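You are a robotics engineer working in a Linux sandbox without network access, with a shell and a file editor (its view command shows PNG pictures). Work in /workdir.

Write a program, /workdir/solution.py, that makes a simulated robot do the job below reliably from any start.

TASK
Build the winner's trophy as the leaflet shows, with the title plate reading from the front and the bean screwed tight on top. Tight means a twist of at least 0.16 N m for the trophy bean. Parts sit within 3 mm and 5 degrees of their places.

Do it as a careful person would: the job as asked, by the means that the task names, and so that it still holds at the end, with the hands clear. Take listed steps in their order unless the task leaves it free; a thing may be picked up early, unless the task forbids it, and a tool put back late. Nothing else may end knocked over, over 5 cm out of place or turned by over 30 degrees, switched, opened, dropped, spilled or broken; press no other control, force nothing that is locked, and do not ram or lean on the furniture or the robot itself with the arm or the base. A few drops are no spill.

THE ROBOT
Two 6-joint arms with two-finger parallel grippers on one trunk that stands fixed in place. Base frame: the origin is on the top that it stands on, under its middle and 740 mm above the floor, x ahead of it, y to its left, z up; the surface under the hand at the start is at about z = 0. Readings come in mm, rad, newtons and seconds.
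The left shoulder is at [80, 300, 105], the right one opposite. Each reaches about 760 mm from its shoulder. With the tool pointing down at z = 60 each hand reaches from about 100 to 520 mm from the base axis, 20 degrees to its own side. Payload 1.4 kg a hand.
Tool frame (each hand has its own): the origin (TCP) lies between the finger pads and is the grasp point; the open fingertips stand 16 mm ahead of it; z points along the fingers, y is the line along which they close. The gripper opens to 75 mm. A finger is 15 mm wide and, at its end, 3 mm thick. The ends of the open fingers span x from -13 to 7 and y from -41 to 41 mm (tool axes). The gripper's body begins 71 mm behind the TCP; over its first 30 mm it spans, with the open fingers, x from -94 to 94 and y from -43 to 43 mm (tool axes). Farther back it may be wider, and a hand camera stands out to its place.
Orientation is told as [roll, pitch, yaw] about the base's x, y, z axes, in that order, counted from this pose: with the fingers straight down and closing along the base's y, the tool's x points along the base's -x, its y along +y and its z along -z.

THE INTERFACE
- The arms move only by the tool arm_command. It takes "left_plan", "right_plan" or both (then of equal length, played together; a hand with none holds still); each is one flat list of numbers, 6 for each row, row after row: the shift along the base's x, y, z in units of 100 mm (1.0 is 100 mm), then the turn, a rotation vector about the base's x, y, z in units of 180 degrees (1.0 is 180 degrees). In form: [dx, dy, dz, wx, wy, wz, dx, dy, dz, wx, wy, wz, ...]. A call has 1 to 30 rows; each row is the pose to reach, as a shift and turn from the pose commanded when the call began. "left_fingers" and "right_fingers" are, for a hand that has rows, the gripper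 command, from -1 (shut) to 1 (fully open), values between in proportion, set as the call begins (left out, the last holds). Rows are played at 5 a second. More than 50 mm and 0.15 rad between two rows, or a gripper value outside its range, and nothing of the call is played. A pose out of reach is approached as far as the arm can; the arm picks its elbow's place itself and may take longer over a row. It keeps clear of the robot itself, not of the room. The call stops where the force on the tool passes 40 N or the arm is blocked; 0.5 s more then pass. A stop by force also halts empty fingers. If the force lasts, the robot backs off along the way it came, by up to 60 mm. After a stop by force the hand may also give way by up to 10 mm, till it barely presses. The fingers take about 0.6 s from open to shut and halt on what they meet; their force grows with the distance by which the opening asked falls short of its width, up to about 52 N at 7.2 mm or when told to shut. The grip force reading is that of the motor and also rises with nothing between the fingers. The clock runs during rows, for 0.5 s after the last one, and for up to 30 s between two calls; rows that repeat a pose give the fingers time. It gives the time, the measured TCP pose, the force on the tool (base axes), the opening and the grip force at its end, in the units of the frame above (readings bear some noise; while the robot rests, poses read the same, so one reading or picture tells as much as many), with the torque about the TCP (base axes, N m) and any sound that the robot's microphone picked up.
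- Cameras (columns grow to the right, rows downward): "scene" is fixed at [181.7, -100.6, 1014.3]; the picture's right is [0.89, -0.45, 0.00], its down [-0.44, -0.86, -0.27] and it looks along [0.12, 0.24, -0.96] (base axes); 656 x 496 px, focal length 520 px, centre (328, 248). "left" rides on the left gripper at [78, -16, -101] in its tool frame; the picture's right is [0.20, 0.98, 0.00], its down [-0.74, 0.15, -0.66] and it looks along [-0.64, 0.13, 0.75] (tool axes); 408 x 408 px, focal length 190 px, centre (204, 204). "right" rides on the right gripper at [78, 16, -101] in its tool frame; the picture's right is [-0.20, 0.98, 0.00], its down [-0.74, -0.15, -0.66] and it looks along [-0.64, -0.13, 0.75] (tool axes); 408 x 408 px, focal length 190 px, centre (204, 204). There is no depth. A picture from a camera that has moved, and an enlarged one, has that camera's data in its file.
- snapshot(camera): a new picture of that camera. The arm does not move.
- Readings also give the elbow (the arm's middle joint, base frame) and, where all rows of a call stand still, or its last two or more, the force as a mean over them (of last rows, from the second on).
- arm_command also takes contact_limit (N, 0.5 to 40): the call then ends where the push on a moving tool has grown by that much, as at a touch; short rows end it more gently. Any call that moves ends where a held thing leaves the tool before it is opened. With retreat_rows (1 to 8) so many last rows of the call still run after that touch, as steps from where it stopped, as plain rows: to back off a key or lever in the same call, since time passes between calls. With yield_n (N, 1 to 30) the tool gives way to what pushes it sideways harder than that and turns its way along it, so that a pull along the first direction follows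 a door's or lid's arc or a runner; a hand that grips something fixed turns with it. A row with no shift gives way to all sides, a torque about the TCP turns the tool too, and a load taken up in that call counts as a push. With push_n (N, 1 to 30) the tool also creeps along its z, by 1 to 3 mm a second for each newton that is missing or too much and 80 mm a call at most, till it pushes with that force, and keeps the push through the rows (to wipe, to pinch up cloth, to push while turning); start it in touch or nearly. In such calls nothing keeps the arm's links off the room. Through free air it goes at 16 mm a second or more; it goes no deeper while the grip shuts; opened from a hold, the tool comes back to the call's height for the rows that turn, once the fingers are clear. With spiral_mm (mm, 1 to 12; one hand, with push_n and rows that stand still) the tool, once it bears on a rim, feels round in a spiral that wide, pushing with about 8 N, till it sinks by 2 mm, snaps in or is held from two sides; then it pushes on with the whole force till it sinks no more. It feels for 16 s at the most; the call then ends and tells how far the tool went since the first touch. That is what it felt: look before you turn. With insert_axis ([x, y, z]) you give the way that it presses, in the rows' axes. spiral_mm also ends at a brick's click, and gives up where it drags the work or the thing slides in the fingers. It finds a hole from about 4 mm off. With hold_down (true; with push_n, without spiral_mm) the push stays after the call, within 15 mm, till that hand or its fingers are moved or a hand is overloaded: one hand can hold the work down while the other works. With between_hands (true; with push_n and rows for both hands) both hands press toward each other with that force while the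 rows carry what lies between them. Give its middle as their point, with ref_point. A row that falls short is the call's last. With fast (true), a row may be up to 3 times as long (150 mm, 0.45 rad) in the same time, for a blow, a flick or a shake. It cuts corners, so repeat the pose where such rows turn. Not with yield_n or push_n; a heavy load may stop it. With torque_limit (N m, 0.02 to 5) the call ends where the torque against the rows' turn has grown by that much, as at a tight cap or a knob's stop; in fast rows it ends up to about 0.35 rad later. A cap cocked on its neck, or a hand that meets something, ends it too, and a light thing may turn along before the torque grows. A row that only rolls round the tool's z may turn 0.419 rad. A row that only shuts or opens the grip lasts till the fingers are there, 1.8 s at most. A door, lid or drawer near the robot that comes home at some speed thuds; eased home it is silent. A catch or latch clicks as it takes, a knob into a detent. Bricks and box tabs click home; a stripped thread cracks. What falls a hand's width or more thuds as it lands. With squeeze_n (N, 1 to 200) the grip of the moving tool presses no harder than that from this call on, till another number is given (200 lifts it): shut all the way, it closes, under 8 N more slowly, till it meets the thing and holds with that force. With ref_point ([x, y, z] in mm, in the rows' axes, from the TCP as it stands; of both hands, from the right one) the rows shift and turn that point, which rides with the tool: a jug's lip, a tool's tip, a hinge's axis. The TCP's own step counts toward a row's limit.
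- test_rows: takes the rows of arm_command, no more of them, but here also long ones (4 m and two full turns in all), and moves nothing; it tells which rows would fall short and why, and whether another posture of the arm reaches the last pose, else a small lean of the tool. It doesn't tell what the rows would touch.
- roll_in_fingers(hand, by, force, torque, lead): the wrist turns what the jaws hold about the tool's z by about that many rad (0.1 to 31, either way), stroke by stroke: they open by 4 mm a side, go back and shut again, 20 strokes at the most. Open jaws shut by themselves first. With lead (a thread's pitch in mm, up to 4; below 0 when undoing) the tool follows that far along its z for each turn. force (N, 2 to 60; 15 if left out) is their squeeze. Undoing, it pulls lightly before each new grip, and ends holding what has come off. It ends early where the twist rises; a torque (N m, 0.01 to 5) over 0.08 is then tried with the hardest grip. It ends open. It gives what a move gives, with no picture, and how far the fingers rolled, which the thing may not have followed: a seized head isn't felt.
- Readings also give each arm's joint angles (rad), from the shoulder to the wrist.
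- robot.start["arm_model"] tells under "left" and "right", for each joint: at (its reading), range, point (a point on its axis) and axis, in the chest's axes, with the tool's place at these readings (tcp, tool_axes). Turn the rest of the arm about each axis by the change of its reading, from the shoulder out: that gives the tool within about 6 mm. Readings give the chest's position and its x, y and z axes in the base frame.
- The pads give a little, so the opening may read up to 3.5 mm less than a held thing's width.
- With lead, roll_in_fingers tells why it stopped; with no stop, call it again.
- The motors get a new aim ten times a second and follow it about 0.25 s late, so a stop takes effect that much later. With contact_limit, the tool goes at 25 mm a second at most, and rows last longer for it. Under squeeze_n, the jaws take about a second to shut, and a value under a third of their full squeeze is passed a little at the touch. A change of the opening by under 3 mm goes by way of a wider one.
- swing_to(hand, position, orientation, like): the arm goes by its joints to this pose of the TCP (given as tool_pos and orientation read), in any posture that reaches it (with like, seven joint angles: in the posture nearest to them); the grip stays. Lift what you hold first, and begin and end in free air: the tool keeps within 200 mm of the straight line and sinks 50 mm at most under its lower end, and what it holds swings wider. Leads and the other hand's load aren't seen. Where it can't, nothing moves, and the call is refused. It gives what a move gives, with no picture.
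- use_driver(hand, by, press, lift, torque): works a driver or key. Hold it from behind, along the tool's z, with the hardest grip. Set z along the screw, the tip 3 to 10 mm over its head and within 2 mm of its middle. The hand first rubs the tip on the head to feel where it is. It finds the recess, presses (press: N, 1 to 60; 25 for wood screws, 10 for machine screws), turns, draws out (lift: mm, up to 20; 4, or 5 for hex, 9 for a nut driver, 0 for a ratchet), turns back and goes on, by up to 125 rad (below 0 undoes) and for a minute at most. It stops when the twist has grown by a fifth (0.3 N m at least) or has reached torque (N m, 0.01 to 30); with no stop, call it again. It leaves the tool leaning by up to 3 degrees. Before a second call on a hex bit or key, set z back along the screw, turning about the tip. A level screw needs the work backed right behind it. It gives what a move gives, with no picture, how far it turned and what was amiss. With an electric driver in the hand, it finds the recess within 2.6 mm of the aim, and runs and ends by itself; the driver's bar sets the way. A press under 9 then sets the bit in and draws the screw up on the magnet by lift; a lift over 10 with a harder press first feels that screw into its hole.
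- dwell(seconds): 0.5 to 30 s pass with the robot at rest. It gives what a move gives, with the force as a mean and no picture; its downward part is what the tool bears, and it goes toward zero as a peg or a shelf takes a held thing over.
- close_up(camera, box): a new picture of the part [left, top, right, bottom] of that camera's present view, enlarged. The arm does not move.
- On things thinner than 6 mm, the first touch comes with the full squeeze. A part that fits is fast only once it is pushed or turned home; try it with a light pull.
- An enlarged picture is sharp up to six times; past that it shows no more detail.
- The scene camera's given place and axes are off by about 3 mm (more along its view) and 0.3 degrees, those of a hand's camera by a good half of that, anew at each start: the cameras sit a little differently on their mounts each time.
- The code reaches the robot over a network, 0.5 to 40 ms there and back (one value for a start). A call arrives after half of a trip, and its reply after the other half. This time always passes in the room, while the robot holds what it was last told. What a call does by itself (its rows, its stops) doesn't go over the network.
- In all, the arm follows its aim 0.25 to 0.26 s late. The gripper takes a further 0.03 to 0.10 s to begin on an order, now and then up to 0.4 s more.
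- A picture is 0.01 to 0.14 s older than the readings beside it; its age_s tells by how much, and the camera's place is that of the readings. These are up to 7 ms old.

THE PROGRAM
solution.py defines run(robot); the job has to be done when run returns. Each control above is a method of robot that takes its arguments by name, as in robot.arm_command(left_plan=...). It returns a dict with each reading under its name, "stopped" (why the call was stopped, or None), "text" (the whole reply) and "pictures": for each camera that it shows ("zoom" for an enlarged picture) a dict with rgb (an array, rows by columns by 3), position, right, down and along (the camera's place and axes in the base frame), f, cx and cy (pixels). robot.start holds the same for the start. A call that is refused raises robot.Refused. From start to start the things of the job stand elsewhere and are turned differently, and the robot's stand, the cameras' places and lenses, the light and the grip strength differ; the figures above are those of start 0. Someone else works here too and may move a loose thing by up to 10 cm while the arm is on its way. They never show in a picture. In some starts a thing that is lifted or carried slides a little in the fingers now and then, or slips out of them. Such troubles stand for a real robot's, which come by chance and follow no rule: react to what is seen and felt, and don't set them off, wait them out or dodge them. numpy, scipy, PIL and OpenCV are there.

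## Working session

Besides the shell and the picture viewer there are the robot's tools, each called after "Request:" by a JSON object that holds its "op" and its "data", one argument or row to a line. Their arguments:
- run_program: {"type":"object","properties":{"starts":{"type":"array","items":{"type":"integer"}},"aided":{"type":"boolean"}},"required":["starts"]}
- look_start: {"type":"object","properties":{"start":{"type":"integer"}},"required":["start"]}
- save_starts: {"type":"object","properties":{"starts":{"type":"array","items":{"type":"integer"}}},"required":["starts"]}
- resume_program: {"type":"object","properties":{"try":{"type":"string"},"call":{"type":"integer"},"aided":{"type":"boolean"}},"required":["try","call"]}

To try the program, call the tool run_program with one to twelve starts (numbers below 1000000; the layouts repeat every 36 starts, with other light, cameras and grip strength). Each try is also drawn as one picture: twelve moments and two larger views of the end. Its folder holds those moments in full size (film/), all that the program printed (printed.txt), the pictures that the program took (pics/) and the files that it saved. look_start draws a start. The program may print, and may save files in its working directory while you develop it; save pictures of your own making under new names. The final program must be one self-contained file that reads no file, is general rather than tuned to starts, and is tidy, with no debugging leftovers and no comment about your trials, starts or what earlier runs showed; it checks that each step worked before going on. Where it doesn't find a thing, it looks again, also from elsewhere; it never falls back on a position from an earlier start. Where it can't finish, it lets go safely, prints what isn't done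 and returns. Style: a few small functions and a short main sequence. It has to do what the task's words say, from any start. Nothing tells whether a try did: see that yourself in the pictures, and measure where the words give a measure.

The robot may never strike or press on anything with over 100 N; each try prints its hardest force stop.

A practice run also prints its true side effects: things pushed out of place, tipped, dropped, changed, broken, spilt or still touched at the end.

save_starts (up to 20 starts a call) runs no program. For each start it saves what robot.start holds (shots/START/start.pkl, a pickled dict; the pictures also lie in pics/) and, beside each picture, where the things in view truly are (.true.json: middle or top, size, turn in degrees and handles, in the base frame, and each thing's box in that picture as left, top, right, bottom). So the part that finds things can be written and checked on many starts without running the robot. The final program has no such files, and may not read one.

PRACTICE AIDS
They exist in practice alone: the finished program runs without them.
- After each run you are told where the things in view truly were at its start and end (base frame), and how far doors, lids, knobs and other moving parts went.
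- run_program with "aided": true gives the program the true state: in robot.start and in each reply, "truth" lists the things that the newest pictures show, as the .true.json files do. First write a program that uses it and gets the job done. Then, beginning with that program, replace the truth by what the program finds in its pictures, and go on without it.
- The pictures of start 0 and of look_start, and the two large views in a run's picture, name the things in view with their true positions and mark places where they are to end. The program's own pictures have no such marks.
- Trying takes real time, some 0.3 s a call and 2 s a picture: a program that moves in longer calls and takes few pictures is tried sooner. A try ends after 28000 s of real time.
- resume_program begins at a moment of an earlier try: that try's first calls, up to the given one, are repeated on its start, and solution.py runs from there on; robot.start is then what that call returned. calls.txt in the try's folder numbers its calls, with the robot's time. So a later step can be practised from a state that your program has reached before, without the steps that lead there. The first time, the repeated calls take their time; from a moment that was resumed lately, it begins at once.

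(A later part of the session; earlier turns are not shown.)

```bash
cd /workdir && cat src/j_steps.py src/k_job.py
```

```text
# ---------------------------------------------------------------- handling one part

SQUEEZE = 35
IN_FINGERS = spread((1.0, 0.3, 1.0), (0.6, 1.5, 0.6))


def miss(world, name):
    """Where the part's base is, counted from the mouth of its place."""
    return carry(inv(over(world, name, MOUTH[name])), world.frame(name)[:3, 3])


def book_held(world, hand, name, held):
    """A held part can slide and pivot along the pads, and a round one can spin, but it cannot leave their plane."""
    spin = spread(0, (0, 0, 3 * (name != "plate")))
    world.found.add(name)
    world.put(name, hand, held, np.c_[adjoint(inv(held)) * IN_FINGERS, spin])


def height_of(world, name):
    return MOUTH[name] + miss(world, name)[2]


def turn_in_place(world, name):
    return yaw_of(inv(world.frame("plinth")) @ world.frame(name))


def book_placed(world, name):
    height = np.clip(height_of(world, name), SEAT[name], SEAT[name] + 6 * (name == "bean"))
    place = inv(world.frame("plinth")) @ over(world, name, height, 0 if name == "plate" else turn_in_place(world, name))
    world.put(name, "plinth", place, spread((0.4, 0.5, 0.8), (1, 1, 0.3) if name == "plate" else (0.3, 0.3, 3)))


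def holds(world, hand, name, grip):
    width = width_in(name, grip)
    return max(width - 6, 1.2) < world.opening[hand] < width + (11 if name == "bean" else 4)


def close_on(rig, hand, name, grip, squeeze=SQUEEZE):
    """Shuts the fingers, which centre the part between them."""
    world = rig.world
    off = inv(world.frame(hand)) @ world.frame(name) @ grip
    rig.fingers(hand, 0, squeeze)
    note('closed',name,'%.1f'%world.opening[hand],off[:3,3],turn_of(off)*57.3,force(rig,hand))
    if not holds(world, hand, name, grip):
        raise Trouble(f"the fingers did not get the {name}")
    book_held(world, hand, name, pose(off[:3, 3] * (1, 0, 1), turn_of(off) * Y) @ inv(grip))


def approach(rig, hand, tool, work):
    """Takes a hand to a pose. The other goes to rest first if it is in the way, or near where this one is to work."""
    world, other = rig.world, OTHER[hand]
    if least_room(Space(world, hand, 75, ignore=world.things(), load={}), [tool, *work]) > 15:
        with contextlib.suppress(NoWay):
            return rig.travel(hand, world.solve(hand, tool))
    go_to_rest(rig, other)
    rig.travel(hand, world.solve(hand, tool))


def watch(rig, hand, name, work=()):
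    """Brings a hand to where its camera sees the mouth of a part's place, clear of the other hand and of its work."""
    world = rig.world
    point = over(world, name, MOUTH[name] - 5)[:3, 3]
    tilts = (30, 45, 15) if name == "plate" else (60, 45, 75, 30)
    others = [None] + [world.solve(OTHER[hand], tool, -0.2) for tool in work]
    if not visit_any(rig, hand, lookouts(world, hand, point, (260, 230, 300, 350), tilts, others)):
        go_to_rest(rig, hand)


def see_standing(rig, hand, name):
    """Checks through the hand's camera that a loose part is still where it was."""
    loose = rig.world.parent(name) or name
    if loose not in rig.measure(hand, loose, also={name} - {loose}, needed=0.5):
        lose(rig.world, loose)
        raise Trouble(f"the {loose} is not where it was")


def open_to(rig, hand, opening):
    """Opens the fingers, at rest if they have no room for that here."""
    if Space(rig.world, hand, opening).room(rig.world.joints[hand]) < 3:
        go_to_rest(rig, hand)
    rig.fingers(hand, opening)


def choose_grip(rig, name):
    """The best hand and grip of those that the robot itself allows."""
    while True:
        hand, grip = best_plan(rig.world, name)
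        tool = rig.world.frame(name) @ grip
        rig.world.grasps.append((hand, tool))
        open_to(rig, hand, opening_for(name, grip))
        for resting in ((), (OTHER[hand], hand)):
            for arm in resting:
                go_to_rest(rig, arm)
            if rig.allows(hand, above(tool), above(tool, 25), raised(tool, -5)):
                return hand, grip
            note('refused',name,hand,tilt_of(grip)*57.3)
        rig.world.grasps.append((hand, tool))


def take(rig, hand, name, grip):
    world, over_top = rig.world, max(14, HEIGHT[name] - GRIPS[name][1] + 6)
    approach(rig, hand, above(world.frame(name) @ grip), [world.frame(name) @ grip])
    world.loosen(world.parent(name) or name, 0.25 * world.give[world.parent(name) or name])
    see_standing(rig, hand, name)
    for _ in range(3):
        rig.line(hand, above(world.frame(name) @ grip, over_top), step=15)
        see_standing(rig, hand, name)
        if norm((world.frame(hand) - world.frame(name) @ grip)[:2, 3]) < 4:
            break
    rig.line(hand, raised(world.frame(name) @ grip, 10), step=8)
    rig.line(hand, world.frame(name) @ grip, step=2.5, touching=True)
    close_on(rig, hand, name, grip)
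    tool = world.frame(hand)
    rig.line(hand, above(tool, 25), step=8, touching=True)
    rig.line(hand, above(tool))


def put_down(rig, hand, name):
    """Puts a held part on the table, at a spot from which it can be taken well."""
    world, grip = rig.world, grip_of(rig.world, name)
    place = good_spot(world, hand, name, grip)
    note('stand down',name,place[:3,3])
    approach(rig, hand, above(place @ grip), [place @ grip])
    world.loosen(name, world.give[name])
    rig.measure(hand, name)
    rig.line(hand, raised(place @ grip_of(world, name), 14), step=15)
    rig.line(hand, raised(place @ grip_of(world, name), -4), step=2.5, touching=True)
    book_loose(world, name, pose((world.frame(name) - place)[:3, 3] * (1, 1, 0)) @ place)
    rig.fingers(hand, opening_for(name, grip))
    rig.line(hand, above(world.frame(hand)), step=12)
    see_standing(rig, hand, name)


def look_at_mouth(rig, hand, name):
    """Both cameras measure the held part against the rod or the slot, allowing for more and more of a slide."""
    world = rig.world
    spot = (SLOT_X, 0, 60) if name == "plate" else (ROD_X, 0, ROD_TOP)
    radius = dict(plate=58, saucer=48, cup=55, lid=42, bean=50).get(name, 36)
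    below = dict(lid=["cup"], bean=["lid"]).get(name, [])
    for slide in (0, 3, 8):
        world.loosen(name, slide * world.give[name])
        seen = {thing for camera in (OTHER[hand], hand)
                for thing in rig.measure(camera, "plinth", spot, radius + 2 * slide, below + [name], 0.5)}
        note('seen',seen,miss(rig.world,name),'sd',np.sqrt(np.diag(rig.world.doubt(name,'plinth',rig.world.frame(name)[:3,3]))),'in hand',rig.world.state[rig.world.slots[name]]*[1,1,1,57,57,57])
        if name in seen and len(seen) > 1:
            return
    if seen <= {name}:
        lose(world, "plinth")
        raise Trouble("the plinth is not where it was")
    raise Trouble(f"the {name} is not seen in the fingers")


def wiggle(name):
    """Shifts that work a caught part in: round the tip of the rod, or with less push along the slot."""
    if name == "plate":
        return [(0, 0, 7), (0, 9, 7), (0, 9, 0), (0, 0, 7), (0, -9, 7), (0, -9, 0), (0, 0, 0)]
    return [min(t, 6, 2 * (4 * pi - t)) * np.array([np.cos(t), np.sin(t), 0]) for t in np.linspace(0, 4 * pi, 24)]


def enter(rig, hand, name, heading, work):
    """Brings a held part over its place and starts it onto the rod or into the slot."""
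    world = rig.world
    depth = min(MOUTH[name] - SEAT[name], 14)
    deep = -0.8 * depth if name == "plate" else -0.7 * depth

    def at(height, shift=(0, 0, 0)):
        return pose(shift) @ holding(world, name, grip_of(world, name), MOUTH[name] + height, heading)

    approach(rig, hand, at(22), work)
    watch(rig, OTHER[hand], name, work)
    world.loosen("plinth", spread((0.4, 0.4, 0), (0, 0, 0.2)))
    world.loosen(name, world.give[name])
    look_at_mouth(rig, hand, name)
    for _ in range(5):
        rig.line(hand, at(18), touching=True)
        rig.line(hand, at(5), step=2.5)
        look_at_mouth(rig, hand, name)
        if norm(miss(world, name)[:2]) > 2.8:
            continue
        rig.line(hand, at(-4), step=1.5, touching=True)
        note('at -4',miss(world,name),force(rig,hand))
        if norm(miss(world, name)[:2]) > 2.8:
            continue
        rig.line(hand, at(-depth - 4), step=2.5, touching=True)
        note('pushed',miss(world,name),force(rig,hand))
        if name == "bean":
            return
        if miss(world, name)[2] > deep:
            rig.line(hand, *[at(-depth - 4, shift) for shift in wiggle(name)], touching=True, step=4)
            note('wiggled',miss(world,name),force(rig,hand))
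        world.loosen(name, world.give[name])
        look_at_mouth(rig, hand, name)
        if miss(world, name)[2] < deep and norm(miss(world, name)[:2]) < 3:
            return
    raise Trouble(f"the {name} does not go into its place")


def pivot(rig, hand, name, heading, height):
    """Tilts the hand on a light grip while the rod keeps the part upright."""
    world = rig.world
    rig.line(hand, holding(world, name, grip_of(world, name), height, heading), step=10)
    note('before pivot',miss(world,name),force(rig,hand))
    rig.fingers(hand, 0, 6)
    grip = grip_of(world, name)
    tilts = [*np.linspace(tilt_of(grip), STEEP + 1.8 / HEIGHT[name], 6)[1:], STEEP]
    rig.line(hand, *[holding(world, name, leaned(name, grip, tilt), height, heading) for tilt in tilts], touching=True)
    on_rod = over(world, name, height_of(world, name), turn_in_place(world, name))
    book_held(world, hand, name, inv(world.frame(hand)) @ on_rod)
    note('pivoted',miss(world,name),force(rig,hand),world.opening[hand],TRUTH.get(name))


def lower(rig, hand, name, heading, way):
    """Follows the rod down; where the palm would meet its tip, the hand pivots."""
    world = rig.world
    for (height, _), (next_height, _) in zip(way, way[1:]):
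        if height == next_height:
            pivot(rig, hand, name, heading, height)
    grip = grip_of(world, name)
    rig.line(hand, holding(world, name, grip, way[-1][0] + 10, heading), step=10, touching=True)
    note('low',miss(world,name)+(0,0,MOUTH[name]-SEAT[name]),force(rig,hand))
    rig.line(hand, holding(world, name, grip, way[-1][0] - 2, heading), step=3, touching=True)
    note('seat',miss(world,name)+(0,0,MOUTH[name]-SEAT[name]),force(rig,hand))


def open_round(rig, hand, name):
    """Stops pushing and opens the fingers round a part that is in its place."""
    book_placed(rig.world, name)
    rig.play(hand, [rig.world.joints[hand]], touching=True)
    rig.fingers(hand, GRIPS[name][0] + (28 if name == "bean" else 12))


def draw_back(rig, hand):
    space = Space(rig.world, hand, ignore=rig.world.things("plinth"))
    rig.line(hand, way_out(space, rig.world.frame(hand))[0], step=12)


def twist(rig, hand, name, angle, pace=0.115, sink=0.0, **options):
    """Turns a held part about the rod, by so many rad a row. Tells whether a torque limit ended the turn."""
    world = rig.world
    height, yaw, grip = height_of(world, name) - sink, turn_in_place(world, name), grip_of(world, name)
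    turns = np.linspace(0, angle, int(abs(angle) / pace) + 2)[1:]
    return rig.line(hand, *[over(world, name, height, yaw + turn) @ grip for turn in turns], touching=True, **options)


def swing_round(rig, hand, heading, tilt):
    """Takes the open fingers round the bean to another heading."""
    world = rig.world
    tool, line = inv(world.frame("plinth")) @ world.frame(hand), over(world, "bean", height_of(world, "bean"))
    angle = wrap(heading_of(tool) - heading)
    turns = np.linspace(angle, 0, int(abs(angle) / 0.115) + 2)[1:]
    rig.line(hand, *[line @ grip_on("bean", heading + turn, tilt) for turn in turns])


def reach_for(rig, hand, name, heading, tilt, work):
    """Brings the open fingers round a part on the rod, with the other hand looking on."""
    world = rig.world
    tool = over(world, name, height_of(world, name)) @ grip_on(name, heading, tilt)
    work = [over(world, name, SEAT[name]) @ grip_on(name, turned, tilt) for turned in work]
    work += [standoff(world, hand, end) for end in (tool, work[-1])]
    open_to(rig, hand, opening_for(name))
    approach(rig, hand, standoff(world, hand, tool), work)
    watch(rig, OTHER[hand], name, work)
    for camera in (OTHER[hand], hand):
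        rig.measure(camera, name, also=["plinth"])
    rig.line(hand, over(world, name, height_of(world, name)) @ grip_on(name, heading, tilt), step=8)


def put_in_place(rig, hand, name, grip):
    """Takes a held part down the rod or into the slot, and lets it go there. The bean gets its first turn."""
    world = rig.world
    _, heading, way = best_way_down(world, hand, name, grip)
    if not way:
        raise Trouble(f"the {hand} hand cannot bring the {name} to its place")
    note('=====',name,hand,'tilt %.0f'%(tilt_of(grip)*57.3),'ends',way[-1][0]-SEAT[name],'heading %.0f'%(heading*57.3))
    work = [holding(world, name, held, height, heading) for height, held in way[::3] + way[-1:]]
    if name == "bean":
        stroke = wrap(swing_range(world, hand, name, tilt_of(grip))[0] + 0.06 - heading)
        work += [holding(world, name, grip, SEAT[name], heading + share * stroke) for share in (1, 0.75, 0.25, 0.5)]
    enter(rig, hand, name, heading, work + [standoff(world, hand, work[-1])])
    if name == "bean":
        twist(rig, hand, name, stroke, 0.06, 8)
    elif name != "plate":
        lower(rig, hand, name, heading, way)
    open_round(rig, hand, name)
    if name == "bean":
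        swing_round(rig, hand, heading + stroke / 2, tilt_of(grip))
    draw_back(rig, hand)


# ---------------------------------------------------------------- the job

TIGHT = 0.3  # N m: more than is asked, for the joints' friction blurs the reading, but too little to turn the plinth


def fetch_and_place(rig, name):
    """Gets a part onto the trophy; by way of another spot, if no good grip is to be had where it stands."""
    world = rig.world
    for relays in (2, 1, 0):
        search(rig, ["plinth", "rest" if world.parent(name) == "rest" else name])
        hand = world.parent(name)
        if hand in SIDE:
            grip = grip_of(world, name)
        else:
            hand, grip = choose_grip(rig, name)
            take(rig, hand, name, grip)
        bearable = 70 if lies(world, name) else best_hand(world, name)[0] + 20 + 10 * (name == "cup")
        if not relays or name == "plate" or best_way_down(world, hand, name, grip)[0] < bearable:
            return put_in_place(rig, hand, name, grip)
        put_down(rig, hand, name)


def inspect(rig, name):
    """Measures a part in its place, from more and more sides till it has been seen well. Tells whether it was."""
    world = rig.world
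    world.loosen(name, spread((0.3, 2, 2), (2, 1, 0)) if name == "plate" else spread((0, 0, 1.5), (0, 0, 4)))
    point = carry(world.frame(name), HEIGHT[name] / 2 * Z)
    below = [part for part in ORDER if SEAT[part] < SEAT[name]][-1:]
    for hand in viewpoints(rig, point):
        eye = (inv(world.frame(name)) @ world.frame(hand + " camera"))[:3, 3]
        if name == "plate" and abs(eye[0]) < 0.3 * norm(eye):  # seen edge on, it tells nothing
            continue
        world.loosen("plinth", spread((0.2, 0.2, 0), (0, 0, 0.1)))
        seen = rig.measure(hand, "plinth", carry(inv(world.frame("plinth")), point), 60, below + [name], 0.55)
        note('inspect',name,hand,seen,miss(world,name)+(0,0,MOUTH[name]-SEAT[name]),brief(name))
        if name in seen:
            return True
    return False


def check_seat(rig, name):
    """Makes sure that a part is in its place. One that is not counts as loose again."""
    world = rig.world
    if not inspect(rig, name):
        lose(world, name)
        raise Trouble(f"the {name} is not seen in its place")
    if name == "plate" and height_of(world, name) > SEAT[name] + 2.2:
        world.put(name, None, world.frame(name), spread(2, 1))
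        raise Trouble("the plate sits askew")


def turn_needed(rig):
    """Finds the cup's handle, from more and more sides till it is beyond doubt. Tells how far it has yet to turn."""
    world, votes = rig.world, np.zeros(360)
    point = carry(world.frame("cup"), HEIGHT["cup"] / 2 * Z)
    world.loosen("cup", spread(0, (0, 0, 15)))
    for hand in viewpoints(rig, point):
        rig.measure(hand, "plinth", (0, 0, PLINTH_TOP), 95)
        view = rig.view(hand, point, 62)
        if view and max(fit(view, name) for name in ("saucer", "cup")) >= 0.6:
            votes += handle_votes(view)
            note('handle',hand,votes.argmax()-360,'lead %.1f'%(votes.max()-np.roll(votes, -votes.argmax())[4:-3].max()),brief('cup'),'plinth est %.1f'%(yaw_of(world.frame('plinth'))*57.3),brief('plinth'))
        if votes.max() > np.roll(votes, -votes.argmax())[4:-3].max() + 7:
            yaw = radians(votes.argmax())
            world.put("cup", "plinth", pose((ROD_X, 0, SEAT["cup"]), yaw * Z), spread((0.4, 0.5, 0.8), (0.3, 0.3, 3)))
            return wrap(FINAL_YAW["cup"] - yaw)
    raise Trouble("the cup's handle is not seen clearly")


def turn_cup(rig):
    """Turns the cup on the rod, stroke by stroke, till its handle points to the right."""
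    world = rig.world
    for _ in range(8):
        angle = turn_needed(rig)
        if abs(angle) < radians(2):
            return
        clamped = world.parent("bean") == "plinth"  # then the cup follows the fingers only in part
        hand, tilt, heading, turn = best_stroke(world, 1.5 * angle if clamped else angle)
        note('turn cup',hand,angle*57.3,heading*57.3,turn*57.3)
        reach_for(rig, hand, "cup", heading, tilt, heading + turn * np.linspace(0, 1, 4))
        close_on(rig, hand, "cup", grip_on("cup", heading - turn_in_place(world, "cup"), tilt))
        twist(rig, hand, "cup", turn, 0.06)
        open_round(rig, hand, "cup")
        draw_back(rig, hand)
    raise Trouble("the cup's handle does not stay to the right")


def screw_tight(rig):
    """Runs the bean down with a light grip till it meets resistance, then gives it a short stroke with a hard one."""
    world, tilt = rig.world, radians(45)
    hand = max(SIDE, key=lambda hand: np.ptp(swing_range(world, hand, "bean", tilt)))
    low, high = swing_range(world, hand, "bean", tilt)
    reach_for(rig, hand, "bean", (low + high) / 2, tilt, np.linspace(low, high, 5))
    hard, turns = False, 0.0
    while turns < 6:
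        swing_round(rig, hand, high, tilt)
        close_on(rig, hand, "bean", grip_on("bean", high - turn_in_place(world, "bean"), tilt), 200 if hard else 20)
        if hard:
            stopped = twist(rig, hand, "bean", -0.45, 0.02, torque_limit=TIGHT)
        else:
            stopped = twist(rig, hand, "bean", low - high, torque_limit=0.2)
            turns += (high - low) / (2 * pi)
        note('stroke',hard,stopped,'turned %.0f'%(wrap(high-heading_of(inv(world.frame('plinth'))@world.frame(hand)))*57.3),force(rig,hand),rig.reply[hand+'_moment'],brief('bean'),brief('cup'),brief('plinth'))
        open_round(rig, hand, "bean")
        if hard and stopped:
            swing_round(rig, hand, (low + high) / 2, tilt)
            return draw_back(rig, hand)
        hard = stopped or turns > 4.5 and not hard
    raise Trouble("the bean does not get tight")


def finish_off(rig):
    """Tightens the bean, and turns the cup back if that has dragged it along."""
    world = rig.world
    for _ in range(3):
        screw_tight(rig)
        world.loosen("plinth", spread((1, 1, 0), (0, 0, 1)))
        world.loosen("bean", spread((0, 0, 4), (0, 0, 10)))
        check_seat(rig, "bean")
        if height_of(world, "bean") > SEAT["bean"] + 4:
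            raise Trouble("the bean jams before it is down")
        if abs(turn_needed(rig)) < radians(4):
            return
        turn_cup(rig)
    screw_tight(rig)


def get_clear(rig, hand):
    """After trouble: notes what became of the part in a hand, and takes the hand out into free air."""
    world = rig.world
    for name in world.things(hand):
        rig.fingers(hand, 0, SQUEEZE)
        off = miss(world, name)
        if norm(off[:2]) < 5 and off[2] < dict(plate=-6, bean=-3).get(name, -12):
            open_round(rig, hand, name)
        elif not holds(world, hand, name, grip_of(world, name)):
            (book_placed if norm(off[:2]) < 12 else lose)(world, name)
    tool = world.frame(hand)
    at_rod = norm((tool - over(world, "bean", 0))[:2, 3]) < 45 if "plinth" in world.tree else False
    if world.things(hand):
        rig.line(hand, raised(tool, 40 if at_rod or tool[2, 3] < 90 else 0), step=8, touching=True)
    elif at_rod or tool[2, 3] < 90:
        rig.fingers(hand, min(world.opening[hand] + 30, 75))
        if at_rod:
            draw_back(rig, hand)
        else:
            rig.line(hand, above(tool), step=10)


def let_go(rig, hand):
    for name in rig.world.things(hand):
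        put_down(rig, hand, name)


def retreat(rig, *also):
    """Takes both hands clear and to rest, as far as that can be done."""
    for move in (get_clear, get_clear, *also, go_to_rest, go_to_rest):
        for hand in SIDE:
            try:
                move(rig, hand)
            except Trouble as trouble:
                print(f"While drawing back: {trouble}")


def build_in(rig, name):
    """One step of the leaflet, checked, and taken up again after trouble."""
    world = rig.world
    for _ in range(7):
        try:
            if world.parent(name) != "plinth":
                fetch_and_place(rig, name)
            check_seat(rig, name)
            if name == "cup":
                turn_cup(rig)
            if name == "bean":
                finish_off(rig)
            return
        except NotFound:
            raise
        except Trouble as trouble:
            print(f"Trouble with the {name}: {trouble}")
            note('TROUBLE',name,trouble,brief(name))
            retreat(rig)
    raise Trouble(f"the {name} was tried too often")


def run(robot):
    rig, steps = Rig(robot), ["plate", *ORDER, "bean"]
    try:
        survey(rig)
        while steps:
            build_in(rig, steps[0])
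            steps.pop(0)
        print("The trophy is built and the bean is tight.")
    except Trouble as trouble:
        print(f"Not done: {', '.join(steps)} ({trouble})")
    retreat(rig, let_go)
```

```bash
cd /workdir && cat src/g_motion.py src/d_world.py
```

```text
# ---------------------------------------------------------------- moving

class Trouble(Exception):
    """A step did not work out."""


class NoWay(Trouble):
    """A move was not begun, for want of room."""


class NotFound(Trouble):
    """A thing was looked for from everywhere."""


FLOOR = (block((-900, 1200), (-1200, 1200), (-50, 0)), np.eye(4))
SELF_MARGIN = 14.0  # the robot keeps this much room round its own parts
MOUNTS = [(block((33, 90), (-93, 93), (0, 25)), pose(300 * side * Y)) for side in SIDE.values()]


class Space:
    """Tells how far an arm, with what it holds, stays from everything else.

    The other arm is taken where it is, or at all the postures given.
    """

    def __init__(self, world, hand, opening=None, ignore=(), load=None, floor=None, others=(None,)):
        self.world, self.hand = world, hand
        self.opening = world.opening[hand] if opening is None else opening
        if load is None:
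            load = {name: inv(world.frame(hand)) @ world.frame(name) for name in world.things(hand)}
        self.load = [(solid, grip) for name, grip in load.items() for solid in SOLIDS[name]]
        self.fixed = world.bodies(name for name in world.things() if name not in (*ignore, *load))
        self.other = [body for joints in others for body in world.arm_bodies(OTHER[hand], joints)]
        self.floor = [] if floor is None else [(FLOOR[0], pose(floor * Z))]

    def room(self, joints, enough=40.0):
        frames = self.world.links(self.hand, joints)
        hand = hand_bodies(self.hand, frames[6], self.opening) + [(s, frames[6] @ grip) for s, grip in self.load]
        links = link_bodies(frames)
        enough = clearance(hand + links[1:], self.fixed, min(enough, wrist_out(frames) - 40))
        enough = clearance(hand + links[3:], self.floor, enough)
        enough = clearance(hand + links[1:], self.other, enough + SELF_MARGIN) - SELF_MARGIN
        return clearance(hand, links[:2] + MOUNTS, enough + SELF_MARGIN / 2) - SELF_MARGIN / 2

    def route(self, start, goal, margin):
        """Corners of a free way between two postures, from two trees that grow toward each other. None if it fails.

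        The way keeps the margin, except close to an end that has less room itself.
        """
        ends = [(end, self.room(end) - 2) for end in (start, goal)]

        def free(joints):
            needed = min(margin, *(room + 1.5 * margin * norm(joints - end) for end, room in ends))
            return self.room(joints, needed + 1) > needed

        def open_way(a, b):
            count = int(np.abs(b - a) @ (560, 560, 480, 260, 200, 140) / 30) + 1
            return all(free(a + (b - a) * t) for t in np.random.default_rng(0).permutation(count + 1) / count)

        def shortened(way):
            if len(way) < 3:
                return way
            skip = next(i for i in range(len(way) - 1, 0, -1) if i == 1 or open_way(way[0], way[i]))
            return way[:1] + shortened(way[skip:])

        chance, trees = np.random.default_rng(0), [[[start]], [[goal]]]
        high = np.array([0, -0.25, 1.5, 0.9, 0, 0])
        for count in range(250):
            grown, other = trees[count % 2], trees[1 - count % 2]
            way = grown[0]
            if count:
                aim = start + (goal - start) * chance.random(6)
                aim += (high - aim) * chance.random() * (0, 1, 1, 1, 1, 1) + chance.normal(0, 0.1 + count / 400, 6)
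                way = min(grown, key=lambda w: norm(w[-1] - aim))
                aim = way[-1] + (np.clip(aim, LOW + 0.05, HIGH - 0.05) - way[-1]) * chance.uniform(0.3, 1)
                if not open_way(way[-1], aim):
                    continue
                way = way + [aim]
                grown.append(way)
            rest = min(other, key=lambda w: norm(w[-1] - way[-1]))
            if open_way(way[-1], rest[-1]):
                return shortened((way + rest[::-1])[::-1 if count % 2 else 1])
        return None


def lowest_safe(world):
    """How low a hand may travel: above the loose parts, or above the rod as long as a tall thing is not found."""
    return 50 if world.found >= {"plinth", "leaflet"} else 240


def in_steps(hand, start, end):
    """Postures from start (left out) to end, each within one row of the one before."""
    tools = [chain(hand, start + (end - start) * t)[6] for t in np.linspace(0, 1, 6)]
    pace = max(max(norm((a - b)[:3, 3]) / 40, norm(turn_of(a @ inv(b))) / 0.125) for a, b in zip(tools, tools[1:]))
    count = int(5 * pace) + 1
    return [start + (end - start) * t for t in np.arange(1, count + 1) / count]


def rows_for(hand, origin, tools):
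    rows = [np.r_[(tool - origin)[:3, 3] / 100, turn_of(tool @ inv(origin)) / pi] for tool in tools]
    return {hand + "_plan": np.ravel(rows).tolist()}


class Drive:
    """What an arm was last told, which way its joints were going, and how far they hang under their commands."""

    def __init__(self, world, hand):
        self.aim, self.command = world.joints[hand], chain(hand, world.motors[hand])[6]
        self.lead, self.sag = np.zeros(6), np.zeros(6)


class Rig:
    """The robot, moved and read through the filter."""

    def __init__(self, robot):
        self.robot, self.reply, self.world = robot, robot.start, World(robot.start)
        self.drives = {hand: Drive(self.world, hand) for hand in SIDE}
        self.lenses = {name: View(self.world, name, picture) for name, picture in robot.start["pictures"].items()}

    def call(self, control, **arguments):
        try:
            reply = getattr(self.robot, control)(**arguments)
        except self.robot.Refused as refusal:
            raise Trouble(f"{control} was refused: {refusal}") from refusal
        if "left_tool_pos" in reply:
            self.reply = reply
            self.world.read(reply)
        return reply

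    def play(self, hand, way, touching=False, **options):
        """Runs through joint postures, leading each joint by its friction. Tells whether a torque limit ended it.

        The joints are soft: where a move may touch something, aiming past it makes a gentle push.
        """
        world, drive = self.world, self.drives[hand]
        start = last = drive.aim if touching else world.joints[hand]
        postures = [joints for a, b in zip([start, *way], way) for joints in in_steps(hand, a, b)]
        while postures:
            origin, tools = drive.command, []
            while postures and len(tools) < 27:
                joints = postures.pop(0)
                change = np.where(abs(way[-1] - start) + abs(joints - start) > 0.004, joints - last, 0)
                drive.lead, drive.aim, last = np.clip(drive.lead + change / 0.0015, -1, 1), joints, joints
                command = chain(hand, joints + drive.sag + drive.lead * (FRICTION + BACKLASH))[6]
                tools, drive.command = tools + between(drive.command, command, 48, 0.145), command
                world.follow(hand, np.where(abs(joints - way[-1]) > 0.012, joints, world.motors[hand]))
            reply = self.call("arm_command", **rows_for(hand, origin, tools + tools[-1:]), **options)
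            stopped = reply["stopped"] or next((key for key in reply if "out of reach" in key), None)
            if stopped:
                self.drives[hand] = Drive(world, hand)
                if "torque_limit" in options and "torque" in stopped:
                    return True
                raise Trouble(f"the {hand} arm was stopped: {stopped}")
        if not touching:
            lag = np.clip(last + drive.lead * BACKLASH - world.motors[hand], -0.04, 0.04)
            drive.sag += lag * min(0.35 + 3 * norm(last - start), 0.8)
        return False

    def line(self, hand, *tools, step=25.0, touching=False, **options):
        """Moves the tool along straight lines."""
        starts = [self.world.links(hand, self.drives[hand].aim if touching else None)[6], *tools]
        way = [tool for a, b in zip(starts, tools) for tool in between(a, b, step, 0.12)]
        postures = [self.world.solve(hand, tool, 0.0) for tool in way]
        if any(joints is None for joints in postures):
            raise Trouble(f"the {hand} arm cannot reach along its way")
        return self.play(hand, postures, touching, **options)

    def travel(self, hand, goal):
        """Moves to a posture by a way that keeps clear of everything and well above the loose parts."""
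        if goal is None:
            raise Trouble(f"the {hand} arm cannot reach its goal")
        start, space = self.world.joints[hand], Space(self.world, hand, floor=lowest_safe(self.world))
        if np.abs(goal - start).max() < 0.02:
            return
        way = space.route(start, goal, 24.0) or space.route(start, goal, 12.0)
        if way is None:
            raise NoWay(f"the {hand} arm finds no free way")
        self.play(hand, way[1:])

    def allows(self, hand, *tools):
        """Asks the robot whether its own body lets the tool come through these poses to the last."""
        start, postures = self.world.joints[hand], [self.world.solve(hand, tool, -1) for tool in tools]
        if any(joints is None for joints in postures):
            return False
        postures = [start + (postures[0] - start) * t for t in np.arange(1, 11) / 11] + postures
        rows = rows_for(hand, self.drives[hand].command, [chain(hand, joints)[6] for joints in postures])
        short = self.call("test_rows", **rows).get(hand + " hand would fall short", "")
        return str(len(postures)) not in re.findall(r"\d+", short.split("(")[0])

    def fingers(self, hand, opening, squeeze=200):
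        self.play(hand, [self.drives[hand].aim] * (6 if opening == 0 else 2), touching=True,
                  squeeze_n=squeeze, **{hand + "_fingers": min(opening / 37.5 - 1, 1)})

    def view(self, camera, point=None, radius=0.0):
        """A new picture; with a point, enlarged round it. None if that is out of the camera's field."""
        if point is None:
            return View(self.world, camera, self.call("snapshot", camera=camera)["pictures"][camera])
        lens = self.lenses[camera]
        pixel, depth = lens.project(point)
        if depth < 30 or not lens.within(pixel):
            return None
        half = lens.size / 2 * np.clip(2 * radius * lens.focal / depth / lens.size.min(), 1 / 6, 1)
        middle = np.clip(pixel, half, lens.size - half)
        box = [int(round(value)) for value in (*(middle - half), *(middle + half))]
        return View(self.world, camera, self.call("close_up", camera=camera, box=box)["pictures"]["zoom"])

    def measure(self, camera, name, spot=None, radius=None, also=(), needed=0.6):
        """Takes a close look at a thing, or at a spot on it. Gives those of it and the things named that fit."""
        points = np.vstack([solid.points for solid in SOLIDS[name]])
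        middle = (points.min(0) + points.max(0)) / 2
        point = carry(self.world.frame(name), middle if spot is None else spot)
        doubt = np.sqrt(np.linalg.eigvalsh(self.world.doubt(name, camera + " camera", point))[1])
        view = self.view(camera, point, (radius or 1.15 * norm(points - middle, axis=1).max()) + 3 * doubt + 3)
        return {thing for thing in (name, *also) if view and fit(view, thing, needed) >= needed}


# ---------------------------------------------------------------- what is known of the world

def spread(shift, turn):
    """Six standard deviations from mm and degrees, each one number or three."""
    return np.r_[np.ones(3) * shift, np.radians(np.ones(3) * turn)]


def tool_reading(reply, hand):
    frame = pose(reply[hand + "_tool_pos"], Rotation.from_euler("xyz", reply[hand + "_orientation"]).as_rotvec())
    return frame @ DOWN


def camera_reading(picture):
    frame = pose(picture["position"])
    frame[:3, :3] = Rotation.from_matrix(np.c_[picture["right"], picture["down"], picture["along"]]).as_matrix()
    return frame


class World:
    """A tree of frames (hands, cameras, things) whose errors one Kalman filter estimates."""

    def __init__(self, start):
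        self.state, self.cov = np.zeros(0), np.zeros((0, 0))
        self.slots, self.tree, self.give = {}, {}, {}
        self.found, self.lost, self.grasps = set(), set(), []
        self.hunches, self.visits = {}, collections.Counter()
        self.motors, self.joints, self.opening = {}, {}, {}
        for hand in SIDE:
            self.renew(hand, ARM_SPREAD)
            mount = inv(tool_reading(start, hand)) @ camera_reading(start["pictures"][hand])
            self.put(hand + " camera", hand, mount, spread((1.1, 1.1, 1.8), 0.2))
        self.put("scene camera", None, camera_reading(start["pictures"]["scene"]), spread((3, 3, 8), 0.3))
        self.put("stand", None, pose(), spread(0, 0))
        self.read(start)

    def renew(self, name, deviations):
        """Forgets the estimate of a node's error."""
        if name not in self.slots:
            self.slots[name] = len(self.state) + np.arange(len(deviations))
            self.state, self.cov = np.pad(self.state, (0, len(deviations))), np.pad(self.cov, (0, len(deviations)))
        slots = self.slots[name]
        self.state[slots] = self.cov[slots] = self.cov[:, slots] = 0
        self.loosen(name, deviations)

    def loosen(self, name, deviations):
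        """Adds doubt: one deviation for each error, or a matrix whose columns are ways to be off."""
        ways = np.diag(deviations) if deviations.ndim == 1 else deviations
        self.cov[np.ix_(self.slots[name], self.slots[name])] += ways @ ways.T

    def put(self, name, parent, place, deviations):
        self.tree[name], self.give[name] = (parent, place), deviations
        self.renew(name, deviations)

    def follow(self, hand, motors):
        """Moves the links after the motors, through the backlash; the passing error fades on the way."""
        before = self.joints.get(hand, motors)
        self.motors[hand], self.joints[hand] = motors, np.clip(before, motors - BACKLASH, motors + BACKLASH)
        moved = norm(self.joints[hand] - before)
        slots, keep = self.slots[hand][21:], np.exp(-moved / 0.6 - min(0.05, 5 * moved))
        self.state[slots] *= keep
        self.cov[slots] *= keep
        self.cov[:, slots] *= keep
        self.cov[slots, slots] += (1 - keep ** 2) * ARM_SPREAD[21:] ** 2

    def read(self, reply):
        for hand, side in SIDE.items():
            swing, shoulder, _, elbow, pitch, sway, roll = reply[hand + "_joint angles"]
            self.follow(hand, np.array([-side * swing, shoulder, elbow, pitch, side * (sway - pi / 2), -side * roll]))
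            self.opening[hand] = reply[hand + "_opening"]

    def links(self, hand, joints=None):
        return true_chain(hand, self.joints[hand] if joints is None else joints, self.state[self.slots[hand]])[0]

    def frame(self, name):
        if name is None:
            return np.eye(4)
        if name in SIDE:
            return self.links(name)[6]
        parent, place = self.tree[name]
        return self.frame(parent) @ place @ pose(*self.state[self.slots[name]].reshape(2, 3))

    def jacobian(self, name):
        """How the frame moves with each error, as a motion in the base frame."""
        result = np.zeros((6, len(self.state)))
        if name in SIDE:
            frames, load = true_chain(name, self.joints[name], self.state[self.slots[name]])
            hinges = np.array([adjoint(frame)[:, 3:] @ axis for frame, axis in zip(frames, AXES)]).T
            base, tool = adjoint(pose(frames[0][:3, 3])), adjoint(frames[6])
            result[:, self.slots[name]] = np.hstack([hinges, hinges[:, 1:4] * load, base, tool, tool])
        elif name is not None:
            result = self.jacobian(self.parent(name))
            result[:, self.slots[name]] = adjoint(self.frame(name))
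        return result

    def doubt(self, name, other, point):
        """The covariance of a point of one frame as seen from another."""
        motion = adjoint(pose(-point))[:3] @ (self.jacobian(name) - self.jacobian(other))
        return motion @ self.cov @ motion.T

    def gain(self, motion, info, trust=1.0):
        cross = self.cov @ motion.T / trust
        return cross @ inv(np.eye(len(info)) + info @ motion @ cross)

    def learn(self, name, camera, motion, info, pull):
        """The Kalman update. A surprise is put down to the thing having shifted or to the arm's play."""
        hand = self.parent(camera)
        for share in 0.15 * 1.5 ** np.arange(8):
            if pull @ motion @ (self.gain(motion, info, 0.01) - self.gain(motion, info)) @ pull < 13:
                break
            self.loosen(name, share * self.give[name])
            if hand:
                self.loosen(hand, 2 * share * ARM_SPREAD * (np.arange(len(ARM_SPREAD)) >= 21))
        gain = self.gain(motion, info)
        self.state = self.state + gain @ pull
        cov = self.cov - gain @ info @ motion @ self.cov
        self.cov = (cov + cov.T) / 2

    def solve(self, hand, tool, margin=0.03):
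        """The joint readings that truly bring the tool to this pose, or None."""
        aim = tool
        for _ in range(4):
            joints = joints_for(hand, aim)
            if joints is None:
                return None
            aim = tool @ inv(self.links(hand, joints)[6]) @ aim
        low = LOW + margin * np.array([1, 1, 8, 1, 1, 1])  # a nearly straight elbow has no reach to spare
        return joints if (joints > low).all() and (joints < HIGH - margin).all() else None

    def parent(self, name):
        return self.tree[name][0] if name in self.tree else None

    def things(self, parent=...):
        return [name for name in SOLIDS if name in self.tree and parent in (..., self.parent(name))]

    def bodies(self, names):
        return [(solid, frame) for name in names for frame in [self.frame(name)] for solid in SOLIDS[name]]

    def arm_bodies(self, hand, joints=None):
        frames = self.links(hand, joints)
        return hand_bodies(hand, frames[6], self.opening[hand]) + link_bodies(frames)
```

```bash
cd /workdir && cat src/c_arms.py && cat dev/wl.py dev/lg.py dev/hooks.py dev/full.py dev/dryall.sh
```

```text
# ---------------------------------------------------------------- the arms

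SIDE = dict(left=1, right=-1)
OTHER = dict(left="right", right="left")
DOWN = pose(turn=pi * Y)
AXES = (Z, Y, Y, Y, Z, X)
STEPS = [pose(), pose(20 * X), pose(264 * Z, -pi / 2 * Y), pose((245, 0, 60)), pose(74 * X), pose()]
FLANGE = pose(turn=pi / 2 * Y) @ pose((44, 0, 166.3))
LOW = np.array([-2.58, -1.536, 0.29, -1.536, -1.45, -2.06])
HIGH = np.array([2.58, 2.06, 3.054, 1.536, 1.45, 2.06])
FRICTION = np.array([3.3, 10, 7.5, 8, 8.5, 4.5]) / 1000  # how far a motor trails its command
BACKLASH = np.array([3.2, 0.9, 0.3, 0.5, 1.4, 1.2]) / 1000  # how far a link trails its motor
# Spreads of an arm's errors: joint zeros, sag, place of its base, of its tool, and a passing remainder.
ARM_SPREAD = np.r_[[0.01] * 3, [0.035] * 3, [0.008] * 3, [6] * 3, 0.005, 0.012, 0.005, [1.5] * 3, [0.005] * 3,
                   [0.8] * 3, [0.003] * 3]
LINKS = [[lathe((48, -105), (48, 45), count=12)], [block((-38, 38), (-45, 45), (-35, 300))],
         [Solid(np.vstack([corners((-35, 60), (-45, 45), (-35, 95)), corners((280,), (-38, 38), (25, 95))]))],
         [block((-30, 108), (-36, 36), (-34, 85))], [], []]
PALM = [block((-96, 6), (-43, 43), (-97, -70)), lathe((34, -215), (34, -97), x=-44, count=12),
        block((-94, -70), (-15, 15), (-125, -95))]
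TIP = [(16, -4.5, 4.5, 1.6), (15.2, -6, 6.3, 2.7), (-12, -28.7, 7, 6.9)]
ROOT = [(-12, -28.7, 7, 6.9), (-55, -60, 7, 25), (-70, -60, 7, 25)]
SPUR = [(-42, -50, 7, 8), (-56, -96, 7, 14), (-70, -96, 7, 14)]
CORNER = np.array([7.0, 0, 16.0])  # the lowest point of a tilted finger


def finger_piece(sections, side, pad=0.0):
    """From sections of (z, least x, greatest x, thickness)."""
    return Solid(np.vstack([corners(xs, (side * pad, side * (pad + thick)), (z,)) for z, *xs, thick in sections]))


FINGERS = {side: [finger_piece(piece, side) for piece in (TIP, ROOT, SPUR)] for side in (1, -1)}
SOLIDS["fingertips"] = [finger_piece(TIP, side, 37.6) for side in (1, -1)]
LENSES = {hand: [block((68, 100), (-17 * side - 16, -17 * side + 16), (-124, -96)),
                 block((-15, 80), (-24, 24), (-128, -113))] for hand, side in SIDE.items()}


def chain(hand, joints, base=np.eye(4)):
    """The frames of the six links and of the tool."""
    frames = [pose((60, 300 * SIDE[hand], 105)) @ base]
    for step, axis, angle in zip(STEPS, AXES, joints):
        frames.append(frames[-1] @ step @ pose(turn=axis * angle))
    return frames[1:] + [frames[-1] @ FLANGE]


def joints_for(hand, tool):
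    """The joint angles at which the readings give this tool pose, or None."""
    wrist = tool @ inv(FLANGE)
    x, y, z = wrist[:3, 3] - (60, 300 * SIDE[hand], 105)
    swing = atan2(y, x)
    axes = pose(turn=-swing * Z) @ wrist
    pitch = atan2(-axes[2, 0], axes[0, 0])
    out, up = hypot(x, y) - 20 - 74 * np.cos(pitch), z + 74 * np.sin(pitch)
    span, forearm = hypot(out, up), hypot(245, 60)
    if not 15 < span < 264 + forearm - 3:
        return None
    shoulder = atan2(out, up) - acos((264 ** 2 + span ** 2 - forearm ** 2) / (528 * span))
    elbow = pi - acos((264 ** 2 + forearm ** 2 - span ** 2) / (528 * forearm)) + atan2(60, 245)
    return np.array([swing, shoulder, elbow, pitch - shoulder - elbow + pi / 2,
                     asin(np.clip(axes[1, 0], -1, 1)), atan2(-axes[1, 2], axes[1, 1])])


def true_chain(hand, joints, errors):
    """The chain with the arm's errors, and the load on the three joints that sag."""
    frames = chain(hand, joints)
    reach = [frame[:2, 3] @ frames[0][:2, 0] for frame in frames]
    load = [np.dot([0, 0, 1.4, 0.7, 0.7, 0.4, 0.3], np.subtract(reach, reach[1])) / 800,
            np.dot([0, 0, 0, 0.7, 0.7, 0.4, 0.3], np.subtract(reach, reach[2])) / 500,
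            np.dot([0, 0, 0, 0, 0.5, 0.1, 0.3], np.subtract(reach, reach[3])) / 100]
    frames = chain(hand, joints + errors[:6] + np.r_[0, (0.006 + errors[6:9]) * load, 0, 0],
                   pose(errors[9:12], errors[12:15]))
    frames[6] = frames[6] @ pose(*(errors[15:21] + errors[21:]).reshape(2, 3))
    return frames, load


def wrist_out(frames):
    """How far the wrist is in front of the arm's first axis, over which it cannot be steered."""
    return (frames[5] - frames[0])[:2, 3] @ frames[0][:2, 0]


def hand_bodies(hand, tool, opening):
    fingers = [(piece, tool @ pose(side * opening / 2 * Y)) for side in FINGERS for piece in FINGERS[side]]
    return fingers + [(solid, tool) for solid in PALM + LENSES[hand]]


def link_bodies(frames):
    return [(solid, frame) for solids, frame in zip(LINKS, frames) for solid in solids]


def pointing(heading, tilt):
    """The tool closing level, with its fingers tilted from straight down toward the heading."""
    return pose(turn=heading * Z) @ pose(turn=-tilt * Y) @ DOWN


exec(open('/workdir/dev/dry.py').read().split("if __name__=='__main__'")[0])
def world_at(run,n):
    D=pickle.load(open(f'/workdir/runs/{run}/log.pkl','rb')); w=World(D['start']); L=[e for e in D['log'] if e['n']<=n]
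    e=[e for e in L if e['tree']][-1]; T=e.get('after') or e['tree']; w.read([e for e in L if 'left_tool_pos' in e['r']][-1]['r'])
    for k,(par,F) in T.items():
        if k in SOLIDS and k!='fingertips':
            if par in SIDE: w.put(k,par,inv(e['hands'][par])@F,spread(1,1))
            elif par=='plinth': w.put(k,par,inv(T['plinth'][1])@F,spread(1,1))
            else: w.put(k,None,F,spread(1,1))
            w.found.add(k)
    return w
import pickle,sys,numpy as np,glob; sys.path.insert(0,'/workdir/dev')
G={}; exec(compile(open('/workdir/dev/lib.py').read(),'/workdir/dev/lib.py','exec'),G); globals().update({k:v for k,v in G.items() if not k.startswith('__')})
np.set_printoptions(precision=2,suppress=True,linewidth=170)
def log(s,r='*'): return pickle.load(open(sorted(glob.glob(f'/workdir/runs/{r}_start{s}/log.pkl'))[-1],'rb'))
def mot(r,h):
    s=SIDE[h]; a=r[h+'_joint angles']; return np.array([-s*a[0],a[1],a[3],a[4],s*(a[5]-pi/2),-s*a[6]])
def show(s,a,b):
    for e in log(s)['log'][a-1:b]:
        r=e['r']; h=next((h for h in SIDE if h+'_plan' in e['args'] and e['control']=='arm_command'),None)
        if h: T=tool_reading(r,h); print(e['n'],'t %.1f'%r['time'],h,len(e['args'][h+'_plan'])//6,'rows',T[:3,3],'hd %.0f tilt %.0f'%(heading_of(T)*57.3,tilt_of(T)*57.3),mot(r,h),'open %.1f'%r[h+'_opening'],[(k,v) for k,v in r.items() if 'reach' in k or k in('heard','stopped') and v])
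        else: print(e['n'],e['control'],e['args'].get('camera'))
if __name__=='__main__': show(*map(int,sys.argv[1:4]))
# ======== development hooks
import pickle, time, traceback
np.set_printoptions(precision=2,suppress=True,linewidth=170)
LOG=[]; NOTES=open('notes.txt','w'); SHOTS=[]; TRUTH={}; NCALL=[0]
def note(*a): print('[%d]'%NCALL[0],*a,file=NOTES,flush=True)
_call=Rig.call
def call(self,control,**k):
    r=_call(self,control,**k); NCALL[0]+=1
    for t in r.get('truth') or []: TRUTH[t['name'].split()[-1]]=t
    e={a:b for a,b in r.items() if a not in('pictures','text')}; e['pics']={c:{a:b for a,b in p.items() if a!='rgb'} for c,p in (r.get('pictures') or {}).items()}
    LOG.append(dict(n=NCALL[0],control=control,args=k,r=e,tree={n:(v[0],self.world.frame(n)) for n,v in self.world.tree.items()} if e['pics'] else None,hands={h:self.world.frame(h) for h in SIDE}))
    if r.get('stopped'): note('STOPPED',r['stopped'])
    for a in r:
        if 'reach' in a or 'sound' in a or 'heard' in a or 'clear' in a: note('!!',a,r[a])
    return r
Rig.call=call
_fit=fit
def fit(view,name,needed=0.6):
    w=view.world; mid=lambda: carry(w.frame(name),(0,0,HEIGHT.get(name,20)/2)); rel=lambda: carry(inv(w.frame(view.camera)),mid())
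    a=rel(); s=_fit(view,name,needed); b=rel()
    if s and needed<=1:
        ray=a/norm(a); d=b-a; LOG[-1].setdefault('fits',[]).append((name,s,s>=needed)); LOG[-1]['after']={n:(v[0],w.frame(n)) for n,v in w.tree.items()}
        note('   fit',view.camera[:-7],name,'share %.2f side %.1f depth %.1f (d %.0f f %.0f)'%(s,norm(d-ray*(d@ray)),d@ray,norm(a),view.focal))
        if not hasattr(view,'im'): view.im=view.rgb.copy(); SHOTS.append((NCALL[0],view.im))
        sp,_=outline(view,name,9)
        for p in view.project(carry(w.frame(name),sp))[0]: cv2.circle(view.im,(int(p[0]*16-8),int(p[1]*16-8)),16,(0,255,0) if s>=needed else (255,0,0),-1,cv2.LINE_AA,4)
    return s
def put_truth(w,T,sp=spread((4,4,.1),(.1,.1,3))):
    for n,t in T.items():
        yaw=radians(t['yaw']+(90 if n in('plinth','plate','rest','leaflet') else 0)); F=pose([*t['centre'][:2],8 if n=='plate' else 0],yaw*Z)
        w.put(n,None,F@pose(-10*X) if n=='cup' else F,sp); w.found.add(n)
    if 'rest' in T: w.put('plate','rest',pose(8*Z),spread((.3,.7,.2),(.1,1,.2)))
def finish(robot):
    st={a:b for a,b in robot.start.items() if a!='pictures'}; st['pictures']=robot.start['pictures']
    pickle.dump(dict(start=st,log=LOG,shots=[(n,cv2.imencode('.jpg',im[...,::-1],[1,88])[1]) for n,im in SHOTS]),open('log.pkl','wb'))
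DEBUG=True
def brief(n): t=TRUTH.get(n); return t and '<%s %s y%.0f t%.0f>'%(n,' '.join('%.0f'%c for c in t['centre']),t['yaw'],t['tilt'])
def force(rig,h): return np.array(rig.reply.get(h+'_mean force',rig.reply[h+'_contact_force']))
STATES={}
def save_state(rig,tag):
    rig.play('left',[rig.drives['left'].aim],touching=True)
    d=dict(world=rig.world.__dict__,drives={h:d.__dict__ for h,d in rig.drives.items()},n=NCALL[0],truth=dict(TRUTH),lenses={k:dict(rgb=np.zeros((*v.size[::-1],3),np.uint8),f=v.focal,cx=v.centre[0],cy=v.centre[1]) for k,v in rig.lenses.items()},extra={k:v for k,v in rig.__dict__.items() if k not in('robot','reply','world','drives','lenses')})
    import zlib; open('state_%s_%d.pkl'%(tag,NCALL[0]),'wb').write(zlib.compress(pickle.dumps(d))); note('SAVED',tag,rig.reply['time'])
def load_state(robot):
    import zlib,base64; d=pickle.loads(zlib.decompress(base64.b64decode(STATE))); rig=Rig.__new__(Rig); rig.robot,rig.reply=robot,robot.start
    rig.world=World.__new__(World); rig.world.__dict__.update(d['world']); rig.drives={}
    for h,v in d['drives'].items(): rig.drives[h]=Drive.__new__(Drive); rig.drives[h].__dict__.update(v)
    rig.lenses={k:View(rig.world,k,p) for k,p in d['lenses'].items()}; NCALL[0]=d['n']; TRUTH.update(d['truth']); rig.__dict__.update(d['extra'])
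    note('RESUMED',robot.start['time'],[np.abs(World(dict(robot.start,pictures={c:dict(position=[0,0,0],right=X,down=Y,along=Z) for c in('left','right','scene')})).motors[h]-rig.world.motors[h]).max() for h in SIDE]); return rig
def guarded(body):
    def run(robot):
        for t in robot.start.get('truth') or []: TRUTH[t['name'].split()[-1]]=t
        try: body(robot)
        except Exception: traceback.print_exc(limit=-4)
        finally: finish(robot)
    return run
_build_in=build_in; _survey=survey
def errs(w):
    out=[]
    for n,t in TRUTH.items():
        if n in w.found and not w.parent(n) and n in TINTS:
            yaw=radians(t['yaw']+(90 if n in('plinth','plate','rest','leaflet') else 0)); F=pose([*t['centre'][:2],0],yaw*Z); F=F@pose(-10*X) if n=='cup' else F
            out.append('%s(%.0f%s)'%(n,norm((w.frame(n)-F)[:2,3]),'/%.0f'%(wrap(yaw_of(w.frame(n))-yaw)*57.3) if n in FIRST_YAWS else ''))
    return ' '.join(out)
def survey(rig):
    _survey(rig); note('SURVEYED',errs(rig.world),'wall %.0f'%(time.time()-T0)); save_state(rig,'survey')
def build_in(rig,name):
    _build_in(rig,name); note('DONE',name,'wall %.0f'%(time.time()-T0)); save_state(rig,name)
_look_round=look_round
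def look_round(rig,camera):
    r=_look_round(rig,camera); note('ROUND',camera,sorted(r),'| hunches',{k:np.round(v[1][:2]).tolist() for k,v in rig.world.hunches.items() if k not in rig.world.found},'|',errs(rig.world)); return r
T0=time.time()
run=guarded(run)
#!/bin/bash
cd /workdir; export OMP_NUM_THREADS=1; cat src/[a-z]_*.py > dev/lib.py
timeout 1200 python dev/dry.py $(seq 0 2 35) > tmp/d0.txt 2>&1 & timeout 1200 python dev/dry.py $(seq 1 2 35) > tmp/d1.txt 2>&1; wait; cat tmp/d0.txt tmp/d1.txt | sort -n
```

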